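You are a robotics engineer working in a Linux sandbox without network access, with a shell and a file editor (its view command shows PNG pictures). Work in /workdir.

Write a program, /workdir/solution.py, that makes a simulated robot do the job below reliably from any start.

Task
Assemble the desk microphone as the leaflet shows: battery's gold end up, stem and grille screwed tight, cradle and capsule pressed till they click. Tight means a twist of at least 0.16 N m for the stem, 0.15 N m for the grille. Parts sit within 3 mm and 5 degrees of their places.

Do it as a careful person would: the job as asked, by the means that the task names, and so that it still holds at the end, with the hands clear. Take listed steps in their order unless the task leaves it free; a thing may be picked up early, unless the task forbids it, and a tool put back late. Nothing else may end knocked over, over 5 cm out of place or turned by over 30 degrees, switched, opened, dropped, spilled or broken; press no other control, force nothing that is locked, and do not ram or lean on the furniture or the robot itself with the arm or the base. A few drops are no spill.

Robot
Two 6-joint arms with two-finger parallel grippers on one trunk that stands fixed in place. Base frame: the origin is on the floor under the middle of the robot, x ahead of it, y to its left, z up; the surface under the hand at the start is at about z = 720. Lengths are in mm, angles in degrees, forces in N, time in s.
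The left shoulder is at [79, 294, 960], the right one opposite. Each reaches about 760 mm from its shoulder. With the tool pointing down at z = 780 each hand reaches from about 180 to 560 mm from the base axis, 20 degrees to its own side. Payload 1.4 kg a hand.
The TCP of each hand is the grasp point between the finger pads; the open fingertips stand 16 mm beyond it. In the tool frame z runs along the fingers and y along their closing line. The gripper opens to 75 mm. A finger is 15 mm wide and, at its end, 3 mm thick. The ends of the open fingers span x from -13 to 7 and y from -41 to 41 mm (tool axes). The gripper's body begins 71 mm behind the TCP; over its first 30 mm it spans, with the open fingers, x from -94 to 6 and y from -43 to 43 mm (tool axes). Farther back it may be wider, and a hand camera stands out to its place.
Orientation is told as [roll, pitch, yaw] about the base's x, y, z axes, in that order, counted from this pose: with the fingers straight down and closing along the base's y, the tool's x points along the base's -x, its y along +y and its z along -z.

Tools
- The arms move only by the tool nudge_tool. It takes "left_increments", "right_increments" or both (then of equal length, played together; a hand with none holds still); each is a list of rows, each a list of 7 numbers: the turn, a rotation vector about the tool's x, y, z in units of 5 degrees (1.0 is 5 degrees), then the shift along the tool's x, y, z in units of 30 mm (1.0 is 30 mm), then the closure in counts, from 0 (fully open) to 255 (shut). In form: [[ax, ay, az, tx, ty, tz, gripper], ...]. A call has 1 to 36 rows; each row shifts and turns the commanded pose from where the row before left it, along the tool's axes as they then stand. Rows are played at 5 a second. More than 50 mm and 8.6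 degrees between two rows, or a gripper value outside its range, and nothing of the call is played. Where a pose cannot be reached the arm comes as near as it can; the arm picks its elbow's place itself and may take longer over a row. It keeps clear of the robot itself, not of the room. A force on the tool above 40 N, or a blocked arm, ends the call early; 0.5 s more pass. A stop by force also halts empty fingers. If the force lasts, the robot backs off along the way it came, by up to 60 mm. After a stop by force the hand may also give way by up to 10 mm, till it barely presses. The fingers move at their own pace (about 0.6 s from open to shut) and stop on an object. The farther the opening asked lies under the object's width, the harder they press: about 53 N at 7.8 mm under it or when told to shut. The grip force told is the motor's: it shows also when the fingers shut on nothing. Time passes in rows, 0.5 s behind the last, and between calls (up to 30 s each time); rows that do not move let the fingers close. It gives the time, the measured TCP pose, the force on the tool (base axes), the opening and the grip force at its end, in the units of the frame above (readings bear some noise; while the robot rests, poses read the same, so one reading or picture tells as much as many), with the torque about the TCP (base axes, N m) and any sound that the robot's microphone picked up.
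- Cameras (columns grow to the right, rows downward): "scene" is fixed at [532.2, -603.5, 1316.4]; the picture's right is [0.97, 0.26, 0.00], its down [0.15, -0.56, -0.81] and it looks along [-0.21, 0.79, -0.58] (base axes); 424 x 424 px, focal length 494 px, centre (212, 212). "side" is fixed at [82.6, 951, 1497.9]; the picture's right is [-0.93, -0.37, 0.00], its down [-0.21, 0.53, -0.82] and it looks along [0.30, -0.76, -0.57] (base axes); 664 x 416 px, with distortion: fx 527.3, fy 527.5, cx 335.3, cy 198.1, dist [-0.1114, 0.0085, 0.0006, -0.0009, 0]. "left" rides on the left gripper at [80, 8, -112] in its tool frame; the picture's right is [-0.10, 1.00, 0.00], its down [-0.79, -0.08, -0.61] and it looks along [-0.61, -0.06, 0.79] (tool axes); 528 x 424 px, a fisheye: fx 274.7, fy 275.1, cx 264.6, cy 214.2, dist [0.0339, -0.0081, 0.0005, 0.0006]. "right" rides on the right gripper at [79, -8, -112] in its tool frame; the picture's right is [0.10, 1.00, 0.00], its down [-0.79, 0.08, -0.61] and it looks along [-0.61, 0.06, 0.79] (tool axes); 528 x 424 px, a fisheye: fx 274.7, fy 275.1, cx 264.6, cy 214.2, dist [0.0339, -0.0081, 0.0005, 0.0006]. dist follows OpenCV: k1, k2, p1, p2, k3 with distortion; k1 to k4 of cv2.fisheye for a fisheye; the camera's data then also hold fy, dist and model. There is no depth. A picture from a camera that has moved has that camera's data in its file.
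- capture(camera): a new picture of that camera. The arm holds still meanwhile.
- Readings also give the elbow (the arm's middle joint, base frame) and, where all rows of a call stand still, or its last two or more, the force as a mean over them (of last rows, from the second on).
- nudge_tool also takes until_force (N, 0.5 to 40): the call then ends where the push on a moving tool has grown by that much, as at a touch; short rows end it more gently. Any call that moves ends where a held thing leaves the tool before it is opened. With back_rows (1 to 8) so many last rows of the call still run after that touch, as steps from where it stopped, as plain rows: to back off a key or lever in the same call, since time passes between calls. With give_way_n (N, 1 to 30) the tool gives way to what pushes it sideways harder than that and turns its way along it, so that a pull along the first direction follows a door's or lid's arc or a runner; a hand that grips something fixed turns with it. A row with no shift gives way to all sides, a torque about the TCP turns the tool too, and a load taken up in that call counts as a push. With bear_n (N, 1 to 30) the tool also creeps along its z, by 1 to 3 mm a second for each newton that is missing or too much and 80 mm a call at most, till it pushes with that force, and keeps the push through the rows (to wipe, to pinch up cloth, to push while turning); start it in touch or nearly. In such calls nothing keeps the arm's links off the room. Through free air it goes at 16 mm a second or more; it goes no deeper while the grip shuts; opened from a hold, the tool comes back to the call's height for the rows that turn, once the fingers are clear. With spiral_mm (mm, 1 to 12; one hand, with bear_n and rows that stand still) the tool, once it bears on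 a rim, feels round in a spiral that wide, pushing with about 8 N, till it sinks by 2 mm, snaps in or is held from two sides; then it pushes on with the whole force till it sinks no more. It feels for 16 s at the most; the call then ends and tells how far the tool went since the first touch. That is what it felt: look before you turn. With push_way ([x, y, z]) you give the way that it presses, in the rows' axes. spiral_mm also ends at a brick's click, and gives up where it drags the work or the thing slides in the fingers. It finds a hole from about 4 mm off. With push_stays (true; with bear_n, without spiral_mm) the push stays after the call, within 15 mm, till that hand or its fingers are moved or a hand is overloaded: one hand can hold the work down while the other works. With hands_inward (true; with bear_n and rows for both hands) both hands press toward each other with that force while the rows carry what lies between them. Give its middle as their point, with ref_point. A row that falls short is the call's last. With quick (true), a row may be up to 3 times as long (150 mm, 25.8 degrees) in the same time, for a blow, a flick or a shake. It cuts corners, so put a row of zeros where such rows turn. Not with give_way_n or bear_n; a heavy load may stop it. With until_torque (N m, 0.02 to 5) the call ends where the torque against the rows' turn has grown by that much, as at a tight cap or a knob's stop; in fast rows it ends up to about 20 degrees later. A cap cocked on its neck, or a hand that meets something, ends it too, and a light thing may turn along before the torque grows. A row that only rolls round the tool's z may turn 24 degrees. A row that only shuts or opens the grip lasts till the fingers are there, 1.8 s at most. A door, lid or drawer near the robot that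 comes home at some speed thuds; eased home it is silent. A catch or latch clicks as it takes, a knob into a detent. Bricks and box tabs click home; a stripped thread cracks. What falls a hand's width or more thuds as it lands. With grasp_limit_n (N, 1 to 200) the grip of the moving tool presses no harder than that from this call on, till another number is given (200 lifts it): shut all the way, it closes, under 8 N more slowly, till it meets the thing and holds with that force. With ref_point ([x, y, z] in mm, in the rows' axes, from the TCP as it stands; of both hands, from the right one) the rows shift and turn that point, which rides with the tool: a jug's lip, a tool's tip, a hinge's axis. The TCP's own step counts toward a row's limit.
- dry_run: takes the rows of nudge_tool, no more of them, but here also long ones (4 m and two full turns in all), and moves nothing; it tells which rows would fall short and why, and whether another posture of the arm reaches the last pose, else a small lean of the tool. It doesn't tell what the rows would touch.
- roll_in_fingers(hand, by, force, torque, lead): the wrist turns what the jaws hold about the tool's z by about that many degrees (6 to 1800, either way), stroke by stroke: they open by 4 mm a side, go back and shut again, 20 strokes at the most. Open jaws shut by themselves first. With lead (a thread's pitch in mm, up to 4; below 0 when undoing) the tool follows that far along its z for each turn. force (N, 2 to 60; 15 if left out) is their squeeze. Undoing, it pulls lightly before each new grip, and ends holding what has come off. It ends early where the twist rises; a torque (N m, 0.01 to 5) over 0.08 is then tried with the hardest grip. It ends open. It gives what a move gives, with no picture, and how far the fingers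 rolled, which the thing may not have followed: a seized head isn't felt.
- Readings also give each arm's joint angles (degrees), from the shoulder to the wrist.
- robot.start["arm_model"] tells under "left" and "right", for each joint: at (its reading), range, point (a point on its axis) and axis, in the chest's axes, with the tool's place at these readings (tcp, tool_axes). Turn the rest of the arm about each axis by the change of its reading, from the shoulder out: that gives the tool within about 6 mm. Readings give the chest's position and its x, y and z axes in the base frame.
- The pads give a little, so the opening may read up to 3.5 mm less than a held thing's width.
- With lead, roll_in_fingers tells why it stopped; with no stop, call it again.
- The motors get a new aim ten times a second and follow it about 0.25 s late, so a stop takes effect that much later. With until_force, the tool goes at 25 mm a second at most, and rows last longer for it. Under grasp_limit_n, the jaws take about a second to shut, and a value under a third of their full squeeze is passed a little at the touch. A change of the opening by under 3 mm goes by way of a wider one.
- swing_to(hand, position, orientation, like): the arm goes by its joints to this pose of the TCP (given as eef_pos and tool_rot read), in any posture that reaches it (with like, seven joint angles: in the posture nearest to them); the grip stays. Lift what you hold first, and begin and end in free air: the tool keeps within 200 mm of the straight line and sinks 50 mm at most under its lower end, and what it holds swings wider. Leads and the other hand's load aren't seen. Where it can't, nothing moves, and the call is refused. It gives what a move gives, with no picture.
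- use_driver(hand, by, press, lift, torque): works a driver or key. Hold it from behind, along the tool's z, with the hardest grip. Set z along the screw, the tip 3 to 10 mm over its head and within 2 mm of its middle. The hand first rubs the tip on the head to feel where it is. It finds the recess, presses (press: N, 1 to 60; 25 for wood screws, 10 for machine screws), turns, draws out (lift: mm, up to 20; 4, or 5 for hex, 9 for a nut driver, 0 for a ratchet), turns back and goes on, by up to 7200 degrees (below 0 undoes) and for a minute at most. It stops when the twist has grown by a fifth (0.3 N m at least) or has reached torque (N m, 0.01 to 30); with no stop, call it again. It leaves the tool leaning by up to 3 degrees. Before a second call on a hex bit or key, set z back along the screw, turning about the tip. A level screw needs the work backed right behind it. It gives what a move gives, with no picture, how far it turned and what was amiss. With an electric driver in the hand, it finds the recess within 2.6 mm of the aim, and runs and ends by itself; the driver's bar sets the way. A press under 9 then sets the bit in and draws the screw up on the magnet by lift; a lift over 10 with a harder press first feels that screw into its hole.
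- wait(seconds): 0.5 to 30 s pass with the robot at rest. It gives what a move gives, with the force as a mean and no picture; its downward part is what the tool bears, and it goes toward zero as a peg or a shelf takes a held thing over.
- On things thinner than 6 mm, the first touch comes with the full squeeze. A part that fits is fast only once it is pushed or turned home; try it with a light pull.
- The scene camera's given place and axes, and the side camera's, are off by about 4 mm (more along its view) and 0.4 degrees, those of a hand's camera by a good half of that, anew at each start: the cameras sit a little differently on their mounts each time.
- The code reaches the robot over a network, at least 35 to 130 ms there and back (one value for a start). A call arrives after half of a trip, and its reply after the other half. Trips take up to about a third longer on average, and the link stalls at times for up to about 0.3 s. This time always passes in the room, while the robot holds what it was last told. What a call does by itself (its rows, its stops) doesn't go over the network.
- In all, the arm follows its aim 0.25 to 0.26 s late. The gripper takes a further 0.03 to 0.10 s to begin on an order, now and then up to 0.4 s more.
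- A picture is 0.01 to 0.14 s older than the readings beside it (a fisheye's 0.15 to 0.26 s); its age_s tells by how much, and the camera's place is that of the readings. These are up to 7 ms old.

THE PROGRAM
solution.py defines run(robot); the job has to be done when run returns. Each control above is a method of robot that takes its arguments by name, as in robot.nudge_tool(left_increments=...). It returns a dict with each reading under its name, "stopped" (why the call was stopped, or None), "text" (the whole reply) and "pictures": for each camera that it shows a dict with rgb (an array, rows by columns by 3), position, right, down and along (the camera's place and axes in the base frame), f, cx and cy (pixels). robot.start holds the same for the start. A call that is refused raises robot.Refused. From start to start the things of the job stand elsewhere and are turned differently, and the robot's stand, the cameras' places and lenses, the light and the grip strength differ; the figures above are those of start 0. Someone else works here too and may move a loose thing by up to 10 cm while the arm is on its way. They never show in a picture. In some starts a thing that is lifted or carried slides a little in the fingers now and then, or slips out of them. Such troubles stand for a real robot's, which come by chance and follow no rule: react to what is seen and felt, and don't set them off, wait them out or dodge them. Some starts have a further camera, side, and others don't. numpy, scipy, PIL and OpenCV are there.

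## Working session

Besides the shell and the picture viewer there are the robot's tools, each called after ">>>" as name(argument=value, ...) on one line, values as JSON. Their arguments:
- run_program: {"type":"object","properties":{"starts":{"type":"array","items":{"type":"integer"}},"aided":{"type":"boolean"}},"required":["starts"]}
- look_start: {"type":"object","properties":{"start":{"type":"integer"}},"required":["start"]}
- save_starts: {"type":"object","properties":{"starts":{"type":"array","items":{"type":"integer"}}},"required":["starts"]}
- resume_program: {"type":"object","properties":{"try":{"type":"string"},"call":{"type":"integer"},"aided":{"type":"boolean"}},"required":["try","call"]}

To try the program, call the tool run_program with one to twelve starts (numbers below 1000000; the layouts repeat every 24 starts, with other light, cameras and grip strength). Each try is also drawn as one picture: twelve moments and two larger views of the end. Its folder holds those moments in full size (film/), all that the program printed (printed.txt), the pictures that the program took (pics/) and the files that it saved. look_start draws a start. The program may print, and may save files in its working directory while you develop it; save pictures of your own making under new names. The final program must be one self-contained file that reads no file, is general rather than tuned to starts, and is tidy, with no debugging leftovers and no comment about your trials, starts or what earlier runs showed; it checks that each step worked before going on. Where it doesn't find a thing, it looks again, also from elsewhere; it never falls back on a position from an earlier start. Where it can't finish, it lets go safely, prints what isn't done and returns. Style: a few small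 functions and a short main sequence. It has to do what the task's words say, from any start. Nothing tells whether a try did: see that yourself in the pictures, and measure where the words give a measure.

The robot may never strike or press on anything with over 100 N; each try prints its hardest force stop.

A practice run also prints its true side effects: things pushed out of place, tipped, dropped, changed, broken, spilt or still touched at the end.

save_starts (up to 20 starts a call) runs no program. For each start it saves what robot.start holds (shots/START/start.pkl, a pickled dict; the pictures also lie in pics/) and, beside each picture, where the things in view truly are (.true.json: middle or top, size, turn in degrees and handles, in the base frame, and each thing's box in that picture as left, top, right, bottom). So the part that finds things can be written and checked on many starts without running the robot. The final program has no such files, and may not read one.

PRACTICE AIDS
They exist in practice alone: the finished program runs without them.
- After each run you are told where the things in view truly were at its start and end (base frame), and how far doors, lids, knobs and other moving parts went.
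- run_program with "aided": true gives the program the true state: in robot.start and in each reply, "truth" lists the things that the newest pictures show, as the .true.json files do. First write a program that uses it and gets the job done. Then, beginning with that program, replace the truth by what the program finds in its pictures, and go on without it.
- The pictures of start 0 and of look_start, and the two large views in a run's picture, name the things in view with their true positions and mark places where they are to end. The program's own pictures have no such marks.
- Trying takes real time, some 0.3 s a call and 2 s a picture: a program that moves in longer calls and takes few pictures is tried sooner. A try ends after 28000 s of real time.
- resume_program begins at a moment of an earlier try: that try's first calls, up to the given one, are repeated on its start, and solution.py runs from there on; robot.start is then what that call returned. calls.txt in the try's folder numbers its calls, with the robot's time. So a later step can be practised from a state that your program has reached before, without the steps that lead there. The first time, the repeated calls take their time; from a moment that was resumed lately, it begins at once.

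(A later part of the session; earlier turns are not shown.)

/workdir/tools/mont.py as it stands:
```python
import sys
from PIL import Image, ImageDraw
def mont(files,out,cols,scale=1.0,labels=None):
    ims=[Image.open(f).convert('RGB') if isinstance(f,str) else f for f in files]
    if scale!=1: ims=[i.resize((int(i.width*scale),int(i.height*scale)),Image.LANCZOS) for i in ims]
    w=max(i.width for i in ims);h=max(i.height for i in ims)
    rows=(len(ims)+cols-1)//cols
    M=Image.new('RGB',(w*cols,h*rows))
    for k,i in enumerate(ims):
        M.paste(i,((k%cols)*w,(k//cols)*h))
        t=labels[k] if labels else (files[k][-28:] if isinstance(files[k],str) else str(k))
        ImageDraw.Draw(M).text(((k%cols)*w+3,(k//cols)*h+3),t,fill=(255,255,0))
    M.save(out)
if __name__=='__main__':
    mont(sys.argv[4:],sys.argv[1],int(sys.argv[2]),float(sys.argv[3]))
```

View /workdir/view/a.png

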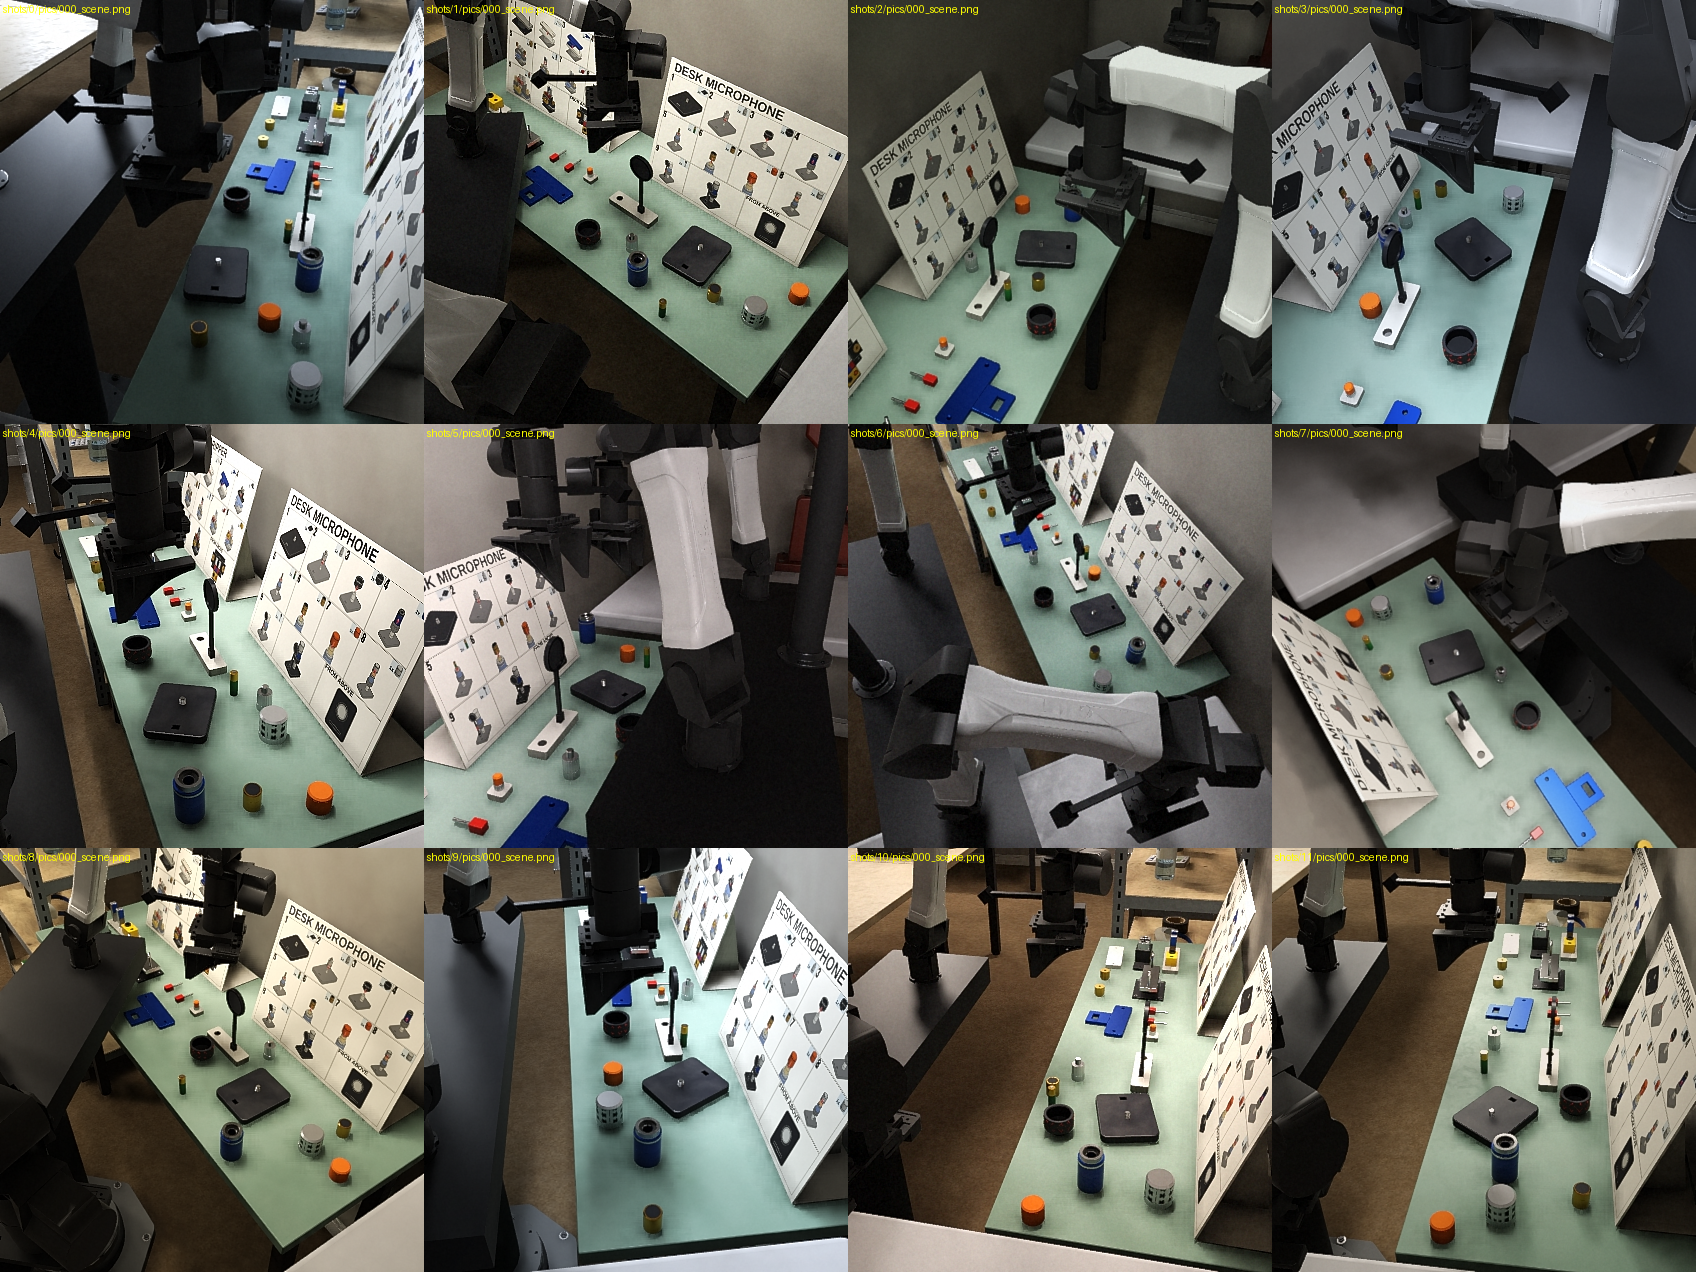

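View /workdir/view/b.png

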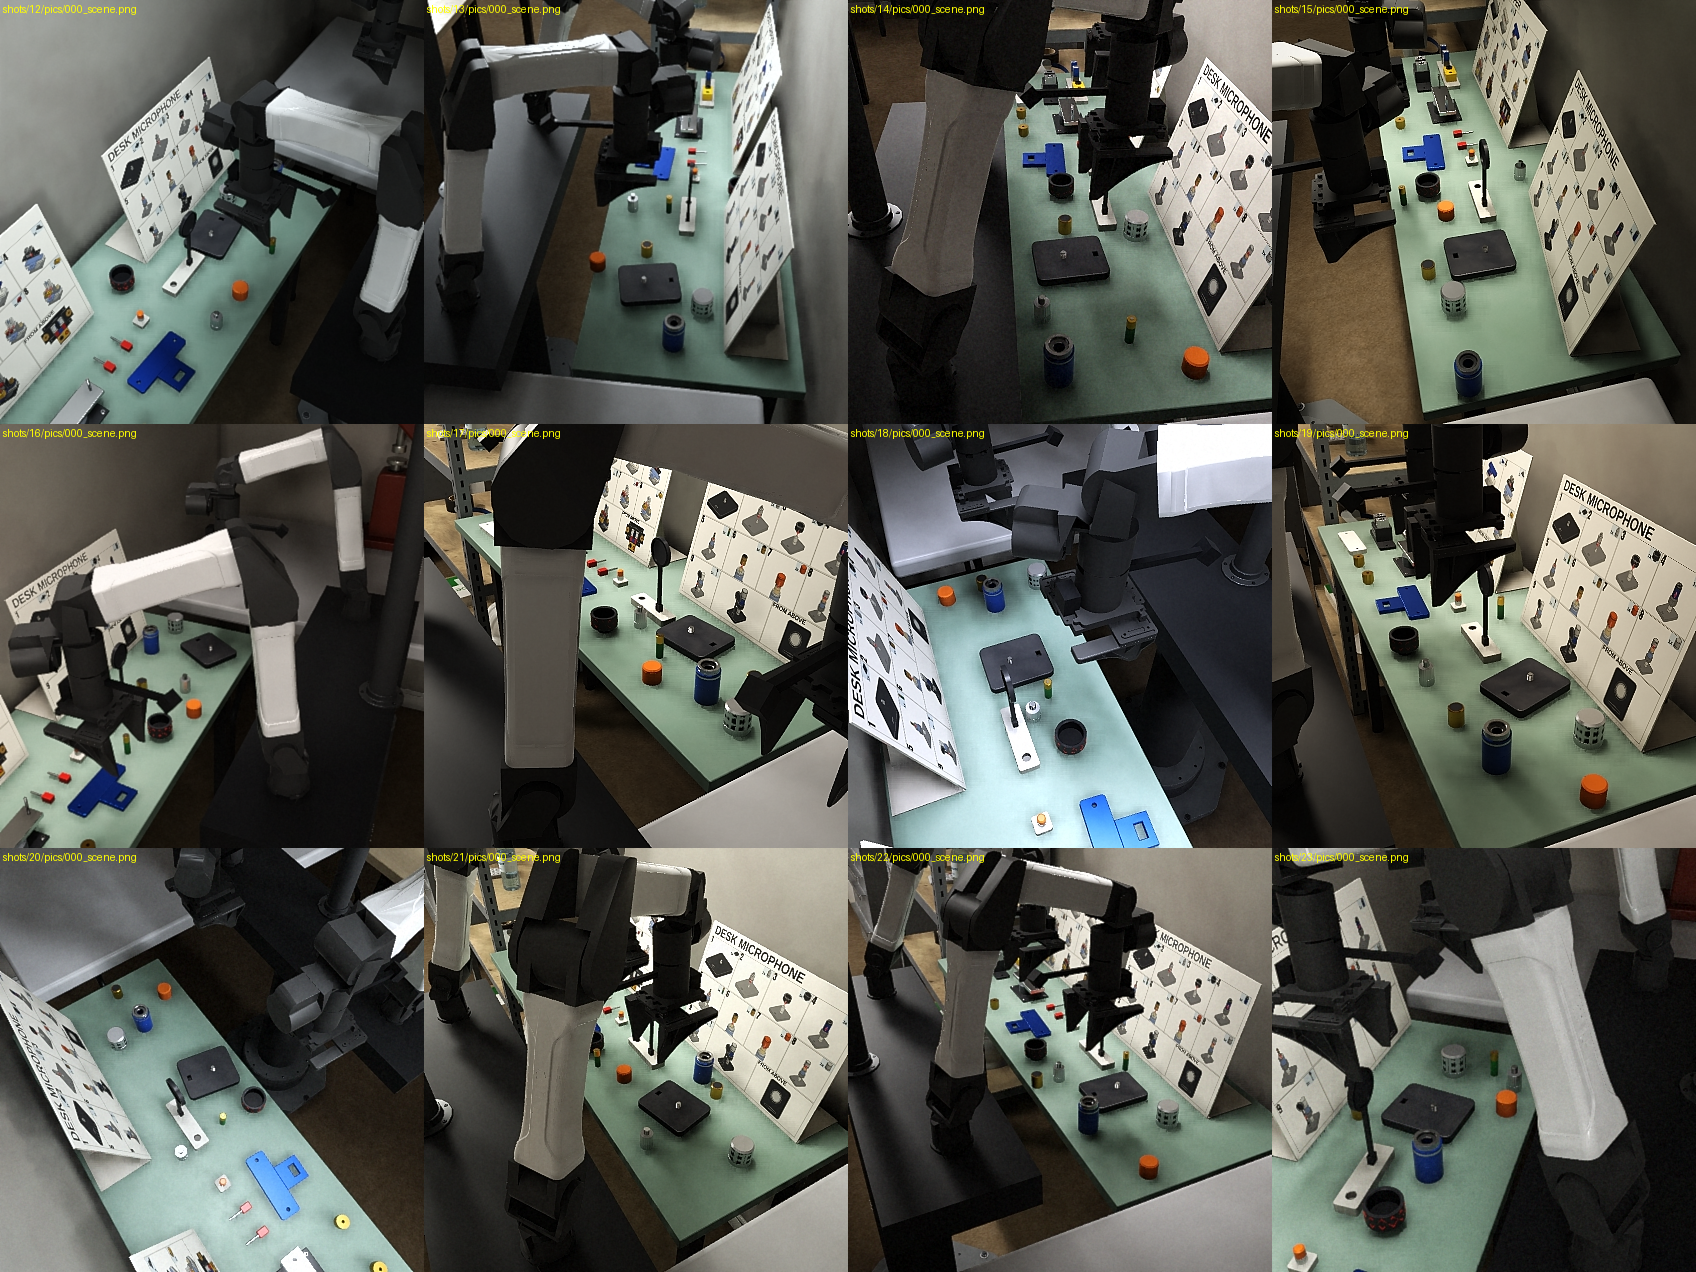

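```bash
cd /workdir; python3 -c "
from PIL import Image
a=Image.open('shots/4/pics/000_scene.png').crop((124,40,424,424)).resize((900,1152),Image.LANCZOS)
b=Image.open('shots/19/pics/000_scene.png').crop((164,30,424,414)).resize((780,1152),Image.LANCZOS)
M=Image.new('RGB',(1680,1152));M.paste(a,(0,0));M.paste(b,(900,0));M.save('view/a.png')
"; cat shots/4/pics/000_right.true.json | head -c 600
```

```text
{"time_s": 0.0, "things": [{"name": "cast foot", "centre": [352.0, -30.0, 735.0], "size": [104.0, 127.0, 30.0], "yaw": -29.0, "tilt": 0, "foot_top_z": [720.0, 750.0], "box": [233, 102, 338, 193]}, {"name": "microphone body", "centre": [305.0, -222.0, 755.0], "size": [42.0, 42.0, 71.0], "yaw": 81.0, "tilt": 0, "foot_top_z": [720.0, 791.0], "box": [127, 97, 173, 144]}, {"name": "battery", "centre": [456.0, -8.0, 745.0], "size": [14.0, 14.0, 50.0], "yaw": 108.0, "tilt": 0, "foot_top_z": [720.0, 770.0], "box": [285, 199, 296, 224]}, {"name": "foam sleeve", "centre": [476.0, -273.0, 736.0], "size":
```

View /workdir/view/a.png

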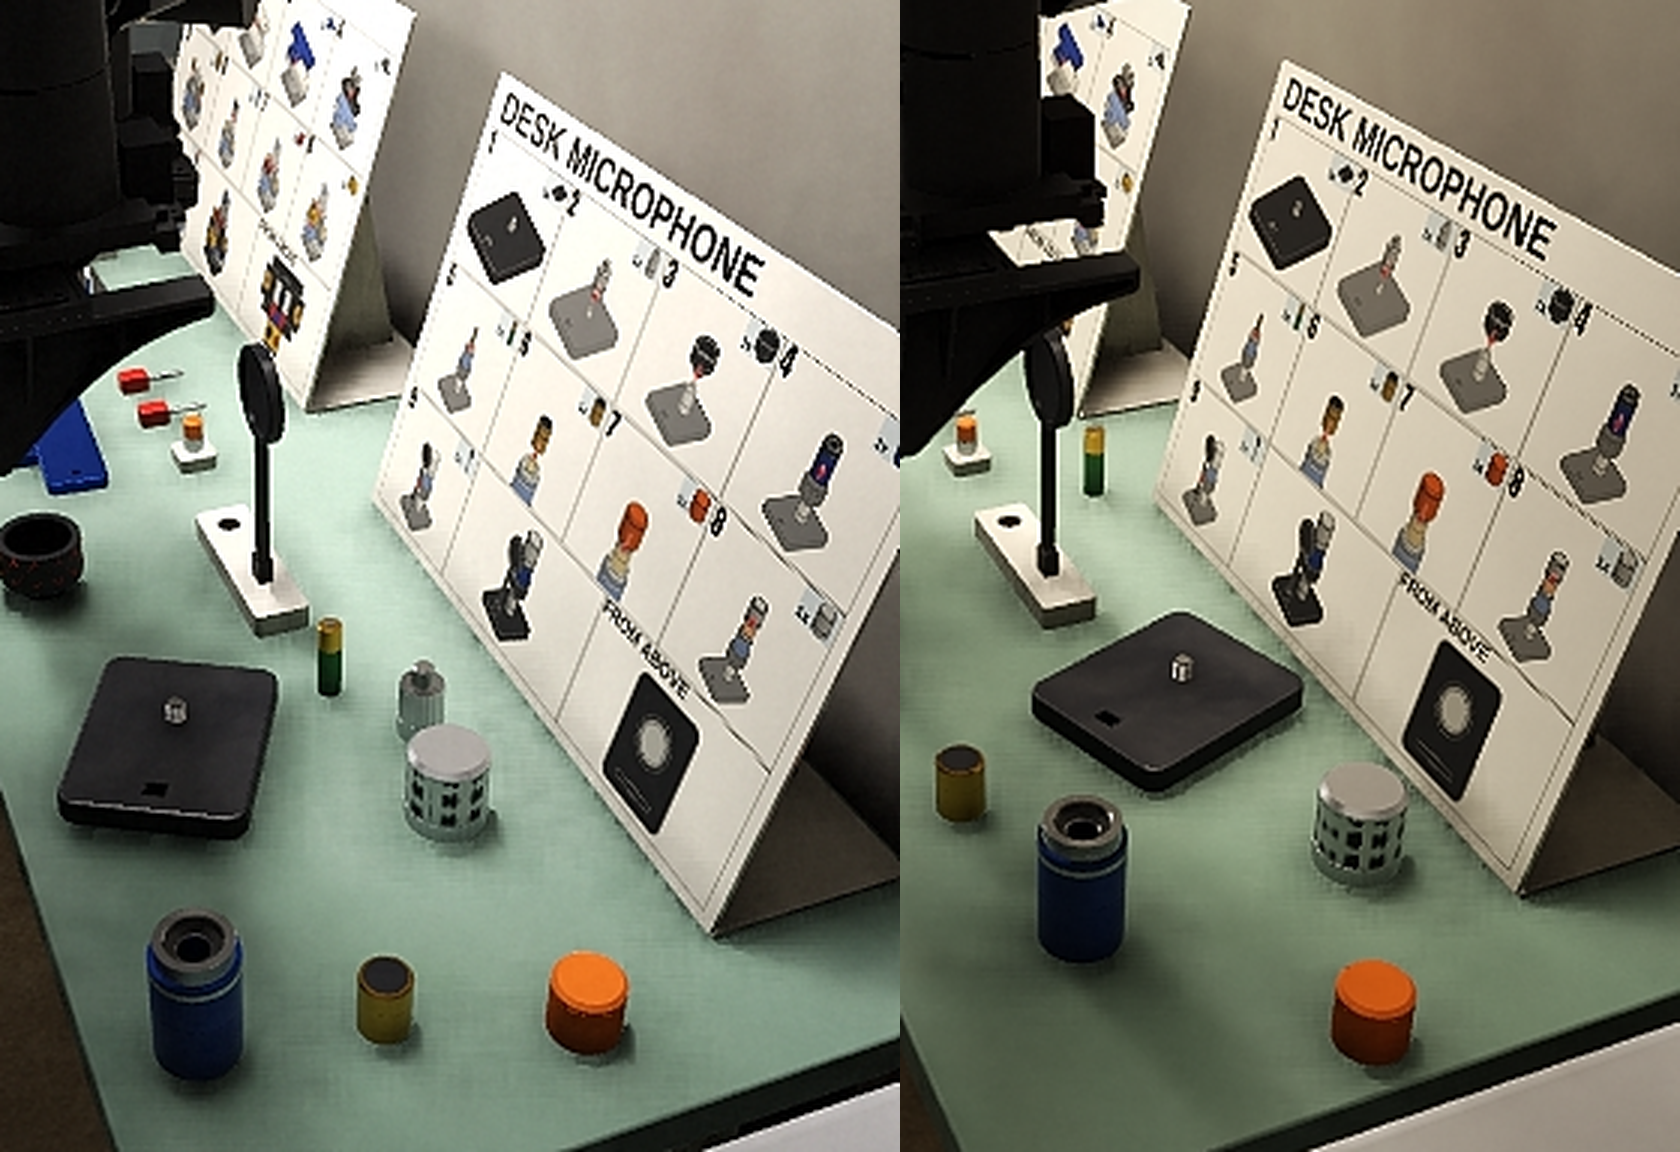

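```bash
cd /workdir; python3 tools/mont.py view/a.png 3 1 $(for s in 1 3 5 ; do echo shots/$s/pics/000_left.png shots/$s/pics/000_right.png shots/$s/pics/000_side.png; done); for s in 0 1 2 3 4 5 6 7; do cat shots/$s/pics/000_right.json; echo;  cat shots/$s/pics/000_side.json; echo; done
```

```text
{"position": [235.2, -115.2, 1070.2], "right": [-0.0978, 0.9952, -0.0025], "down": [0.7868, 0.0789, 0.6122], "along": [0.6095, 0.0579, -0.7907], "f": 274.7, "cx": 264.6, "cy": 214.2, "fy": 275.1, "dist": [0.0339, -0.0081, 0.0005, 0.0006], "model": "fisheye", "age_s": 0.21}
{"position": [82.6, 951.0, 1497.9], "right": [-0.9289, -0.3704, 0.0], "down": [-0.2123, 0.5323, -0.8195], "along": [0.3036, -0.7612, -0.5731], "f": 527.3, "cx": 335.3, "cy": 198.1, "fy": 527.5, "dist": [-0.1114, 0.0085, 0.0006, -0.0009, 0], "model": "radial", "age_s": 0.022}
{"position": [203.4, -442.1, 1130.5], "right": [-0.0954, 0.9953, -0.0125], "down": [0.7842, 0.0829, 0.6149], "along": [0.6131, 0.0488, -0.7885], "f": 274.7, "cx": 264.6, "cy": 214.2, "fy": 275.1, "dist": [0.0339, -0.0081, 0.0005, 0.0006], "model": "fisheye", "age_s": 0.242}
{"position": [746.3, -977.5, 2194.5], "right": [0.9513, 0.3084, 0.0], "down": [0.2404, -0.7417, -0.6261], "along": [-0.1931, 0.5956, -0.7797], "f": 527.3, "cx": 335.3, "cy": 198.1, "fy": 527.5, "dist": [-0.1114, 0.0085, 0.0006, -0.0009, 0], "model": "radial", "age_s": 0.042}
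{"position": [194.4, -449.2, 1129.3], "right": [-0.0971, 0.9951, -0.0138], "down": [0.7849, 0.085, 0.6137], "along": [0.612, 0.0488, -0.7894], "f": 274.7, "cx": 264.6, "cy": 214.2, "fy": 275.1, "dist": [0.0339, -0.0081, 0.0005, 0.0006], "model": "fisheye", "age_s": 0.218}
{"position": [345.1, -842.5, 1315.3], "right": [0.9932, -0.1161, 0.0], "down": [-0.0526, -0.4501, -0.8915], "along": [0.1035, 0.8854, -0.4531], "f": 527.3, "cx": 335.3, "cy": 198.1, "fy": 527.5, "dist": [-0.1114, 0.0085, 0.0006, -0.0009, 0], "model": "radial", "age_s": 0.084}
{"position": [222.5, -400.8, 1068.5], "right": [-0.0949, 0.9954, -0.0111], "down": [0.7914, 0.0821, 0.6059], "along": [0.6041, 0.0487, -0.7955], "f": 274.7, "cx": 264.6, "cy": 214.2, "fy": 275.1, "dist": [0.0339, -0.0081, 0.0005, 0.0006], "model": "fisheye", "age_s": 0.251}
{"position": [-467.5, 1066.2, 1844.0], "right": [-0.7864, -0.6177, 0.0], "down": [-0.3781, 0.4813, -0.7908], "along": [0.4885, -0.6219, -0.6121], "f": 527.3, "cx": 335.3, "cy": 198.1, "fy": 527.5, "dist": [-0.1114, 0.0085, 0.0006, -0.0009, 0], "model": "radial", "age_s": 0.025}
{"position": [183.4, -83.2, 1102.9], "right": [-0.0991, 0.9951, -0.0039], "down": [0.7854, 0.0806, 0.6138], "along": [0.611, 0.0577, -0.7895], "f": 274.7, "cx": 264.6, "cy": 214.2, "fy": 275.1, "dist": [0.0339, -0.0081, 0.0005, 0.0006], "model": "fisheye", "age_s": 0.209}
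{"position": [515.0, 877.0, 1520.9], "right": [-0.9697, 0.2441, 0.0], "down": [0.1466, 0.5823, -0.7997], "along": [-0.1952, -0.7755, -0.6005], "f": 527.3, "cx": 335.3, "cy": 198.1, "fy": 527.5, "dist": [-0.1114, 0.0085, 0.0006, -0.0009, 0], "model": "radial", "age_s": 0.022}
{"position": [224.0, -147.9, 1070.7], "right": [-0.0938, 0.9956, 0.0059], "down": [0.7878, 0.0705, 0.612], "along": [0.6088, 0.062, -0.7909], "f": 274.7, "cx": 264.6, "cy": 214.2, "fy": 275.1, "dist": [0.0339, -0.0081, 0.0005, 0.0006], "model": "fisheye", "age_s": 0.195}
{"position": [210.7, -579.3, 1469.2], "right": [0.967, -0.2548, 0.0], "down": [-0.1924, -0.7305, -0.6552], "along": [0.1669, 0.6336, -0.7554], "f": 527.3, "cx": 335.3, "cy": 198.1, "fy": 527.5, "dist": [-0.1114, 0.0085, 0.0006, -0.0009, 0], "model": "radial", "age_s": 0.04}
{"position": [210.9, -426.1, 1094.1], "right": [-0.0948, 0.9954, -0.0138], "down": [0.7863, 0.0834, 0.6122], "along": [0.6106, 0.0472, -0.7905], "f": 274.7, "cx": 264.6, "cy": 214.2, "fy": 275.1, "dist": [0.0339, -0.0081, 0.0005, 0.0006], "model": "fisheye", "age_s": 0.186}
{"position": [604.4, 448.8, 1574.8], "right": [-0.9371, 0.3492, 0.0], "down": [0.3101, 0.8322, -0.4597], "along": [-0.1605, -0.4307, -0.8881], "f": 527.3, "cx": 335.3, "cy": 198.1, "fy": 527.5, "dist": [-0.1114, 0.0085, 0.0006, -0.0009, 0], "model": "radial", "age_s": 0.039}
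{"position": [158.0, -492.1, 1112.6], "right": [-0.0906, 0.9957, -0.0151], "down": [0.7878, 0.0809, 0.6105], "along": [0.6091, 0.0434, -0.7919], "f": 274.7, "cx": 264.6, "cy": 214.2, "fy": 275.1, "dist": [0.0339, -0.0081, 0.0005, 0.0006], "model": "fisheye", "age_s": 0.219}
{"position": [112.1, -280.9, 1721.8], "right": [0.7909, -0.6119, 0.0], "down": [-0.5601, -0.724, -0.4026], "along": [0.2463, 0.3184, -0.9154], "f": 527.3, "cx": 335.3, "cy": 198.1, "fy": 527.5, "dist": [-0.1114, 0.0085, 0.0006, -0.0009, 0], "model": "radial", "age_s": 0.045}
```

View /workdir/view/a.png

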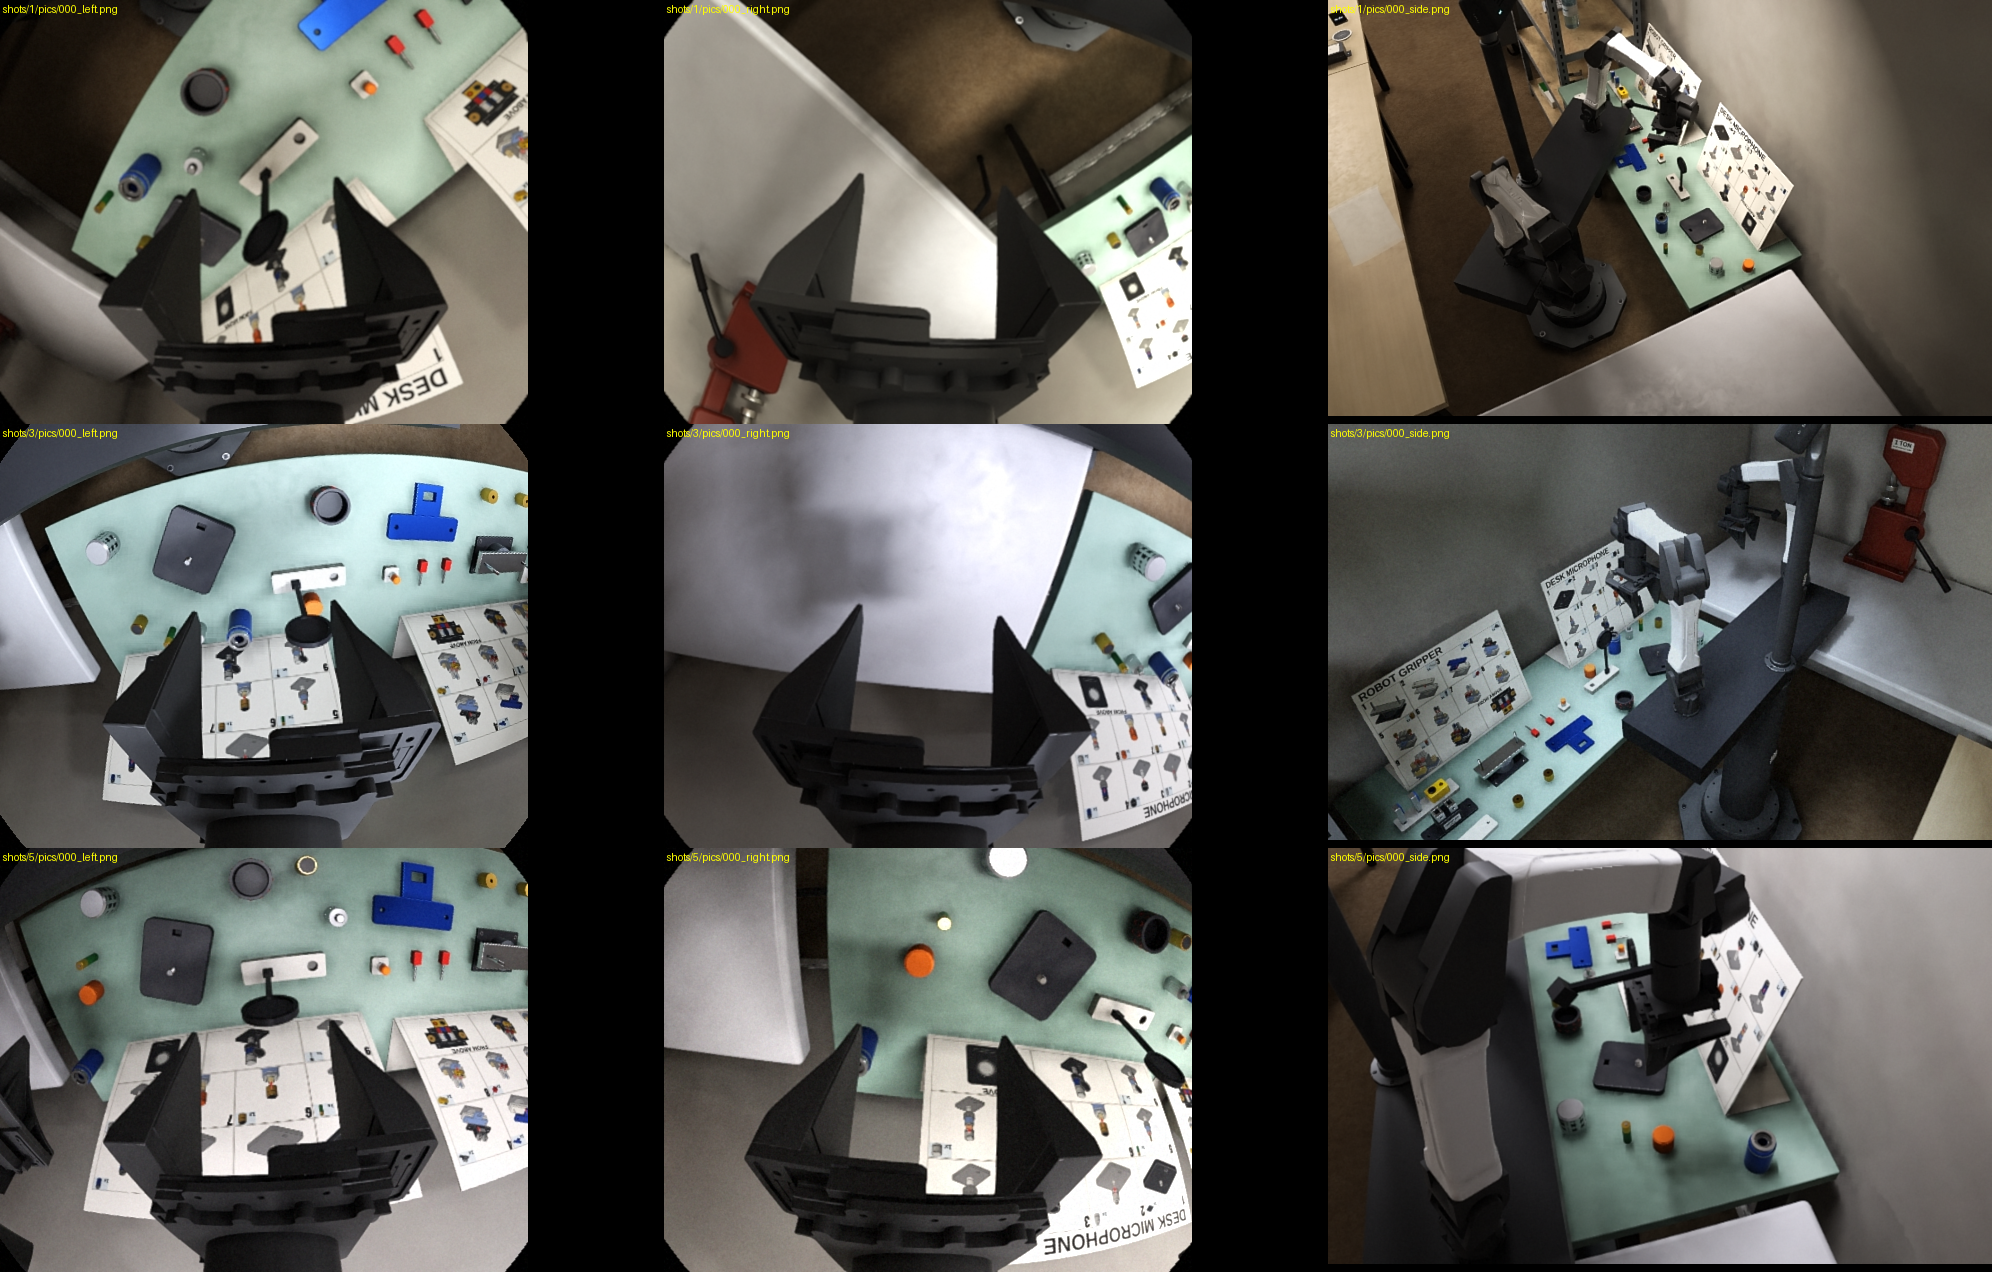

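```bash
cd /workdir; cat > solution.py <<'E'
import numpy as np, time, os, sys, pickle
from scipy.spatial.transform import Rotation as Rot
R0=np.diag([-1.,1,-1])
def rot(rpy): return Rot.from_euler('xyz',rpy,degrees=True).as_matrix()@R0
def pose(r,h): return np.array(r[h+'_eef_pos']),rot(r[h+'_tool_rot'])
def rows(p,R,p2,R2,g,step=40,ang=7):
    rv=Rot.from_matrix(R.T@R2).as_rotvec(degrees=True)
    n=int(max(1,np.ceil(np.linalg.norm(p2-p)/step),np.ceil(np.linalg.norm(rv)/ang)))
    out=[];Rk=R
    for k in range(n):
        out.append([*(rv/n/5),*(Rk.T@(p2-p)/n/30),g]);Rk=Rk@Rot.from_rotvec(rv/n,degrees=True).as_matrix()
    return [[float(x) for x in r] for r in out]
def run(robot):
    print(os.getcwd(),os.listdir('.'),sys.version,os.path.exists('/workdir/tools'),os.cpu_count())
    print([m for m in dir(robot) if not m.startswith('_')])
    r=robot.start
    print(r.keys()); print(r.get('truth'))
    def go(h,p,rpy,g=0):
        nonlocal r
        t=time.time()
        r=robot.nudge_tool(**{h+'_increments':rows(*pose(r,h),np.array(p,float),rot(rpy),g)})
        print('GO',p,rpy,'real',round(time.time()-t,2),list(r['pictures']));print(r['text'])
    def cap(c):
        t=time.time();x=robot.capture(camera=c);print('CAP',round(time.time()-t,2),x.keys(),x['text'])
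    go('left',[300,330,1000],[0,0,0])
    go('right',[400,-60,960],[0,0,0])
    cap('right')
    for k in range(3):
        r=robot.nudge_tool(right_increments=[[0,0,0,0,0,0,0]]);print(r['right_eef_pos'],r['right_tool_rot'],r['t'])
    for y,z in [(-130,900),(-130,820),(-40,830),(0,900)]:
        go('right',[500,y,z+30],[0,-30,0])
        cap('right')
E

```

```text
(no output)
```

>>> run_program(starts=[7], aided=true)

```text
start 7: the program ran to its end; ended at 13 s after 14 calls; force stops 0; side effects: none; picture: runs/004_start7/film.png
truly, at the start (base frame, mm): cast foot middle [377.0, -58.0, 735.0], turned 75.0 degrees; microphone body middle [317.0, -217.0, 755.0], turned 174.0 degrees; battery middle [513.0, -189.0, 745.0], turned -162.0 degrees; foam sleeve middle [506.0, -272.0, 736.0], turned -179.0 degrees; pop shield middle [450.0, 91.0, 812.0], turned -90.0 degrees; stem middle [317.0, 44.0, 744.0], turned -148.0 degrees; shock cradle middle [330.0, 150.0, 740.0], turned -120.0 degrees; capsule middle [514.0, -107.0, 736.0], turned -11.0 degrees; grille middle [442.0, -254.0, 743.0], turned -159.0 degrees; link plug middle [460.0, 265.0, 740.0], turned -90.0 degrees; camera bracket middle [350.0, 327.0, 725.0], turned -94.0 degrees; leaflet middle [619.0, -40.0, 867.0], turned -90.0 degrees; lock pin middle [464.0, 330.0, 727.0], turned -90.0 degrees; lock pin middle [464.0, 385.0, 727.0], turned -90.0 degrees
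truly, at the end (base frame, mm): cast foot middle [377.0, -58.0, 735.0], turned 75.0 degrees; microphone body middle [317.0, -217.0, 755.0], turned 174.0 degrees; battery middle [513.0, -189.0, 745.0], turned -162.0 degrees; foam sleeve middle [506.0, -272.0, 736.0], turned -179.0 degrees; pop shield middle [450.0, 91.0, 812.0], turned -90.0 degrees; stem middle [317.0, 44.0, 744.0], turned -148.0 degrees; shock cradle middle [330.0, 150.0, 740.0], turned -120.0 degrees; capsule middle [514.0, -107.0, 736.0], turned -11.0 degrees; grille middle [442.0, -254.0, 743.0], turned -159.0 degrees; leaflet middle [619.0, -40.0, 867.0], turned -90.0 degrees; camera bracket middle [350.0, 327.0, 725.0], turned -94.0 degrees; thumb nut middle [311.0, 460.0, 733.0], turned -90.0 degrees; link plug middle [460.0, 265.0, 740.0], turned -90.0 degrees; lock pin middle [464.0, 330.0, 727.0], turned -90.0 degrees; lock pin middle [464.0, 385.0, 727.0], turned -90.0 degrees; leaflet middle [619.0, 510.0, 867.0], turned -90.0 degrees
'pictures']) taken
GO [500, -130, 850] [0, -30, 0] real 0.75 []
t: 10.3
left_eef_pos: [300.2, 331.4, 998.9]
left_tool_rot: [0.2, 0.0, 0.1]
left_force: [-1.7, -0.8, 0.1]
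left_torque: [0.03, 0.0, -0.01]
left_width: 74.9
left_grip_force: 0.0
left_joint angles: [-6.2, 3.1, 0.0, 97.1, 79.8, 90.2, -6.1]
left_elbow: [93.9, 304.0, 1224.0]
right_eef_pos: [499.7, -129.7, 853.5]
right_tool_rot: [0.0, -30.3, 0.0]
right_force: [0.1, 0.6, 1.6]
right_torque: [-0.05, 0.04, 0.03]
right_width: 74.9
right_grip_force: 0.1
right_joint angles: [23.4, 32.4, 0.0, 94.3, 25.1, 101.5, 20.5]
right_elbow: [207.9, -236.0, 1183.1]
right joints allow a turn about the tool's z of: [100.0, -140.0]
chest position: [-0.1, 0.2, 959.9]
chest axes: [[1.0, 0.0, 0.0], [0.0, 1.0, 0.0], [0.0, 0.0, 1.0]]
CAP 1.21 dict_keys(['stopped', 'text', 'taken', 'truth', 'pictures']) taken
GO [500, -40, 860] [0, -30, 0] real 1.03 []
t: 11.6
left_eef_pos: [300.2, 331.4, 998.9]
left_tool_rot: [0.2, 0.0, 0.1]
left_force: [-1.7, -0.3, -1.3]
left_torque: [0.06, 0.02, 0.0]
left_width: 74.9
left_grip_force: 0.1
left_joint angles: [-6.2, 3.1, 0.0, 97.1, 79.8, 90.2, -6.1]
left_elbow: [93.9, 304.0, 1224.0]
right_eef_pos: [499.2, -41.5, 859.6]
right_tool_rot: [0.2, -30.1, 0.0]
right_force: [-5.9, -3.9, 0.0]
right_torque: [0.02, 0.0, 0.06]
right_width: 74.9
right_grip_force: 0.1
right_joint angles: [33.2, 41.5, 0.0, 77.4, 35.1, 105.8, 29.5]
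right_elbow: [222.8, -193.1, 1157.9]
right joints allow a turn about the tool's z of: [90.0, -150.0]
chest position: [-0.1, 0.2, 959.9]
chest axes: [[1.0, 0.0, 0.0], [0.0, 1.0, 0.0], [0.0, 0.0, 1.0]]
CAP 1.12 dict_keys(['stopped', 'text', 'taken', 'truth', 'pictures']) taken
GO [500, 0, 930] [0, -30, 0] real 0.86 []
t: 12.8
left_eef_pos: [300.3, 331.4, 998.9]
left_tool_rot: [0.2, 0.0, 0.1]
left_force: [-1.3, -0.5, -0.2]
left_torque: [0.02, 0.0, 0.04]
left_width: 74.9
left_grip_force: 0.1
left_joint angles: [-6.2, 3.1, 0.0, 97.1, 79.8, 90.2, -6.1]
left_elbow: [93.9, 304.0, 1224.0]
right_eef_pos: [500.0, -1.1, 929.5]
right_tool_rot: [-0.1, -29.8, 0.2]
right_force: [-6.8, -6.7, -2.3]
right_torque: [0.1, -0.01, 0.04]
right_width: 74.9
right_grip_force: 0.1
right_joint angles: [37.1, 47.4, 0.0, 50.8, 57.3, 107.5, 33.2]
right_elbow: [231.0, -171.0, 1139.0]
right joints allow a turn about the tool's z of: [80.0, -150.0]
chest position: [-0.1, 0.2, 959.9]
chest axes: [[1.0, 0.0, 0.0], [0.0, 1.0, 0.0], [0.0, 0.0, 1.0]]
CAP 1.21 dict_keys(['stopped', 'text', 'taken', 'truth', 'pictures']) taken
```

```bash
cd /workdir; ls -R runs/004_start7; cat runs/004_start7/calls.txt | cut -c1-200; head -c 2500 runs/004_start7/printed.txt; grep -E "GO|right_eef|right_tool|right_force|^\[|CAP" runs/004_start7/printed.txt | cut -c1-200
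```

```text
runs/004_start7:
calls.txt
film
film.png
pics
printed.txt
solution.py

runs/004_start7/film:
00_0s.png
01_0s.png
02_5s.png
03_5s.png
04_5s.png
05_5s.png
06_10s.png
07_10s.png
08_10s.png
09_10s.png
10_13s.png
11_13s.png

runs/004_start7/pics:
000_left.json
000_left.png
000_right.json
000_right.png
000_scene.json
000_scene.png
000_side.json
000_side.png
004_right.json
004_right.png
009_right.json
009_right.png
012_right.json
012_right.png
014_right.json
014_right.png
016_right.json
016_right.png
1 2.0 s nudge_tool
2 5.1 s nudge_tool
3 5.2 s capture
4 6.0 s nudge_tool
5 6.8 s nudge_tool
6 7.6 s nudge_tool
7 9.2 s nudge_tool
8 9.3 s capture
9 10.3 s nudge_tool
10 10.4 s capture
11 11.6 s nudge_tool
12 11.7 s capture
13 12.8 s nudge_tool
14 12.9 s capture
/workdir/runs/004_start7 ['.link', 'solution.py', 'printed.txt', 'pics'] 3.13.15 (main, Aug  5 2026, 12:25:43) [GCC 15.3.0] True 2
['Refused', 'start']
dict_keys(['stopped', 'text', 't', 'left_eef_pos', 'left_tool_rot', 'left_force', 'left_torque', 'left_width', 'left_grip_force', 'left_joint angles', 'left_elbow', 'right_eef_pos', 'right_tool_rot', 'right_force', 'right_torque', 'right_width', 'right_grip_force', 'right_joint angles', 'right_elbow', 'chest position', 'chest axes', 'truth', 'pictures', 'arm_model'])
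[{'name': 'cast foot', 'centre': [377.0, -58.0, 735.0], 'size': [104.0, 127.0, 30.0], 'yaw': 75.0, 'tilt': 0, 'foot_top_z': [720.0, 750.0]}, {'name': 'microphone body', 'centre': [317.0, -217.0, 755.0], 'size': [42.0, 42.0, 71.0], 'yaw': 174.0, 'tilt': 0, 'foot_top_z': [720.0, 791.0]}, {'name': 'battery', 'centre': [513.0, -189.0, 745.0], 'size': [14.0, 14.0, 50.0], 'yaw': -162.0, 'tilt': 0, 'foot_top_z': [720.0, 770.0]}, {'name': 'foam sleeve', 'centre': [506.0, -272.0, 736.0], 'size': [35.0, 35.0, 32.0], 'yaw': -179.0, 'tilt': 0, 'foot_top_z': [720.0, 752.0]}, {'name': 'pop shield', 'centre': [450.0, 91.0, 812.0], 'size': [60.0, 10.0, 176.0], 'yaw': -90.0, 'tilt': 0, 'foot_top_z': [724.0, 900.0]}, {'name': 'stem', 'centre': [317.0, 44.0, 744.0], 'size': [26.0, 26.0, 48.0], 'yaw': -148.0, 'tilt': 0, 'foot_top_z': [720.0, 768.0]}, {'name': 'shock cradle', 'centre': [330.0, 150.0, 740.0], 'size': [54.0, 54.0, 41.0], 'yaw': -120.0, 'tilt': 0, 'foot_top_z': [720.0, 761.0]}, {'name': 'capsule', 'centre': [514.0, -107.0, 736.0], 'size': [26.0, 26.0, 32.0], 'yaw': -11.0, 'tilt': 0, 'foot_top_z': [720.0, 752.0]}, {'name': 'grille', 'centre': [442.0, -254.0, 743.0], 'size': [44.0, 44.0, 47.0], 'yaw': -159.0, 'tilt': 0, 'foot_top_z': [720.0, 767.0]}, {'name': 'link plug', 'centre': [460.0, 265.0, 740.0], 'size': [15.0, 15.0, 33.0], 'yaw': -90.0, 'tilt': 0, 'foot_top_z': [724.0, 757.0]}, {'name': 'camera bracket', 'centre': [350.0, 327.0, 725.0], 'size': [140.0, 98.0, 10.0], 'yaw': -94.0, 'tilt': 0, 'foot_top_z': [720.0, 730.0]}, {'name': 'leaflet', 'centre': [619.0, -40.0, 867.0], 'size': [420.0, 121.0, 295.0], 'yaw': -90.0, 'tilt': 0, 'foot_top_z': [720.0, 1015.0]}, {'name': 'lock pin', 'centre': [464.0, 330.0, 727.0], 'size': [15.0, 15.0, 52.0], 'yaw': -90.0, 'tilt': 90, 'foot_top_z':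 [720.0, 735.0]}, {'name': 'lock pin', 'centre': [464.0, 385.0, 727.0], 'size': [15.0, 15.0, 52.0], 'yaw': -90.0, 'tilt': 90, 'foot_top_z': [720.0, 735.0]}]
GO [300, 330,['Refused', 'start']
dict_keys(['stopped', 'text', 't', 'left_eef_pos', 'left_tool_rot', 'left_force', 'left_torque', 'left_width', 'left_grip_force', 'left_joint angles', 'left_elbow', 'right_eef_pos', 'right_tool_rot', 
[{'name': 'cast foot', 'centre': [377.0, -58.0, 735.0], 'size': [104.0, 127.0, 30.0], 'yaw': 75.0, 'tilt': 0, 'foot_top_z': [720.0, 750.0]}, {'name': 'microphone body', 'centre': [317.0, -217.0, 755.0
GO [300, 330, 1000] [0, 0, 0] real 1.82 []
right_eef_pos: [239.1, -487.1, 1000.3]
right_tool_rot: [-0.9, 0.0, -0.4]
right_force: [0.3, -0.3, 0.1]
GO [400, -60, 960] [0, 0, 0] real 1.91 []
right_eef_pos: [399.3, -60.0, 963.1]
right_tool_rot: [0.7, -0.3, 0.1]
right_force: [-9.0, -4.6, -4.1]
CAP 1.79 dict_keys(['stopped', 'text', 'taken', 'truth', 'pictures']) taken
[399.2, -59.8, 963.0] [0.7, -0.3, 0.1] 6.0
[399.2, -59.8, 963.0] [0.7, -0.3, 0.1] 6.8
[399.2, -59.8, 963.0] [0.7, -0.3, 0.1] 7.6
GO [500, -130, 930] [0, -30, 0] real 0.99 []
right_eef_pos: [501.0, -129.5, 925.8]
right_tool_rot: [-0.7, -29.4, 0.3]
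right_force: [7.2, 4.0, 1.5]
CAP 1.17 dict_keys(['stopped', 'text', 'taken', 'truth', 'pictures']) taken
GO [500, -130, 850] [0, -30, 0] real 0.75 []
right_eef_pos: [499.7, -129.7, 853.5]
right_tool_rot: [0.0, -30.3, 0.0]
right_force: [0.1, 0.6, 1.6]
CAP 1.21 dict_keys(['stopped', 'text', 'taken', 'truth', 'pictures']) taken
GO [500, -40, 860] [0, -30, 0] real 1.03 []
right_eef_pos: [499.2, -41.5, 859.6]
right_tool_rot: [0.2, -30.1, 0.0]
right_force: [-5.9, -3.9, 0.0]
CAP 1.12 dict_keys(['stopped', 'text', 'taken', 'truth', 'pictures']) taken
GO [500, 0, 930] [0, -30, 0] real 0.86 []
right_eef_pos: [500.0, -1.1, 929.5]
right_tool_rot: [-0.1, -29.8, 0.2]
right_force: [-6.8, -6.7, -2.3]
CAP 1.21 dict_keys(['stopped', 'text', 'taken', 'truth', 'pictures']) taken
```

View /workdir/runs/004_start7/film.png

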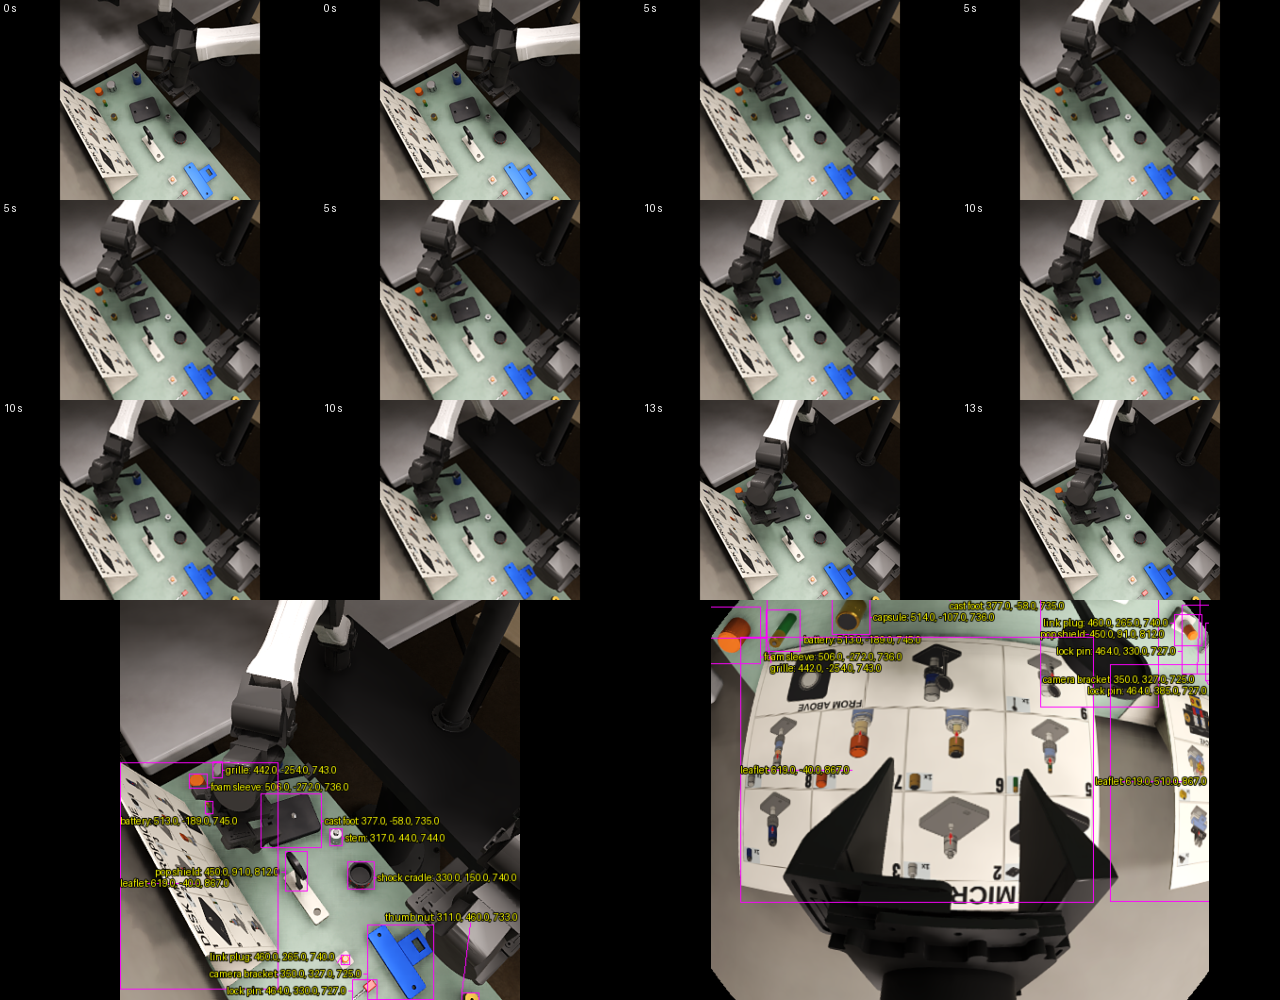

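```bash
cd /workdir; python3 -c "
from PIL import Image
import sys; sys.path.insert(0,'tools')
from mont import mont
mont([Image.open(f'runs/004_start7/pics/{n}_right.png').rotate(180).crop((0,100,528,424)) for n in ['009','012','014','016']],'view/a.png',2,1.9)
"
```

```text
(no output)
```

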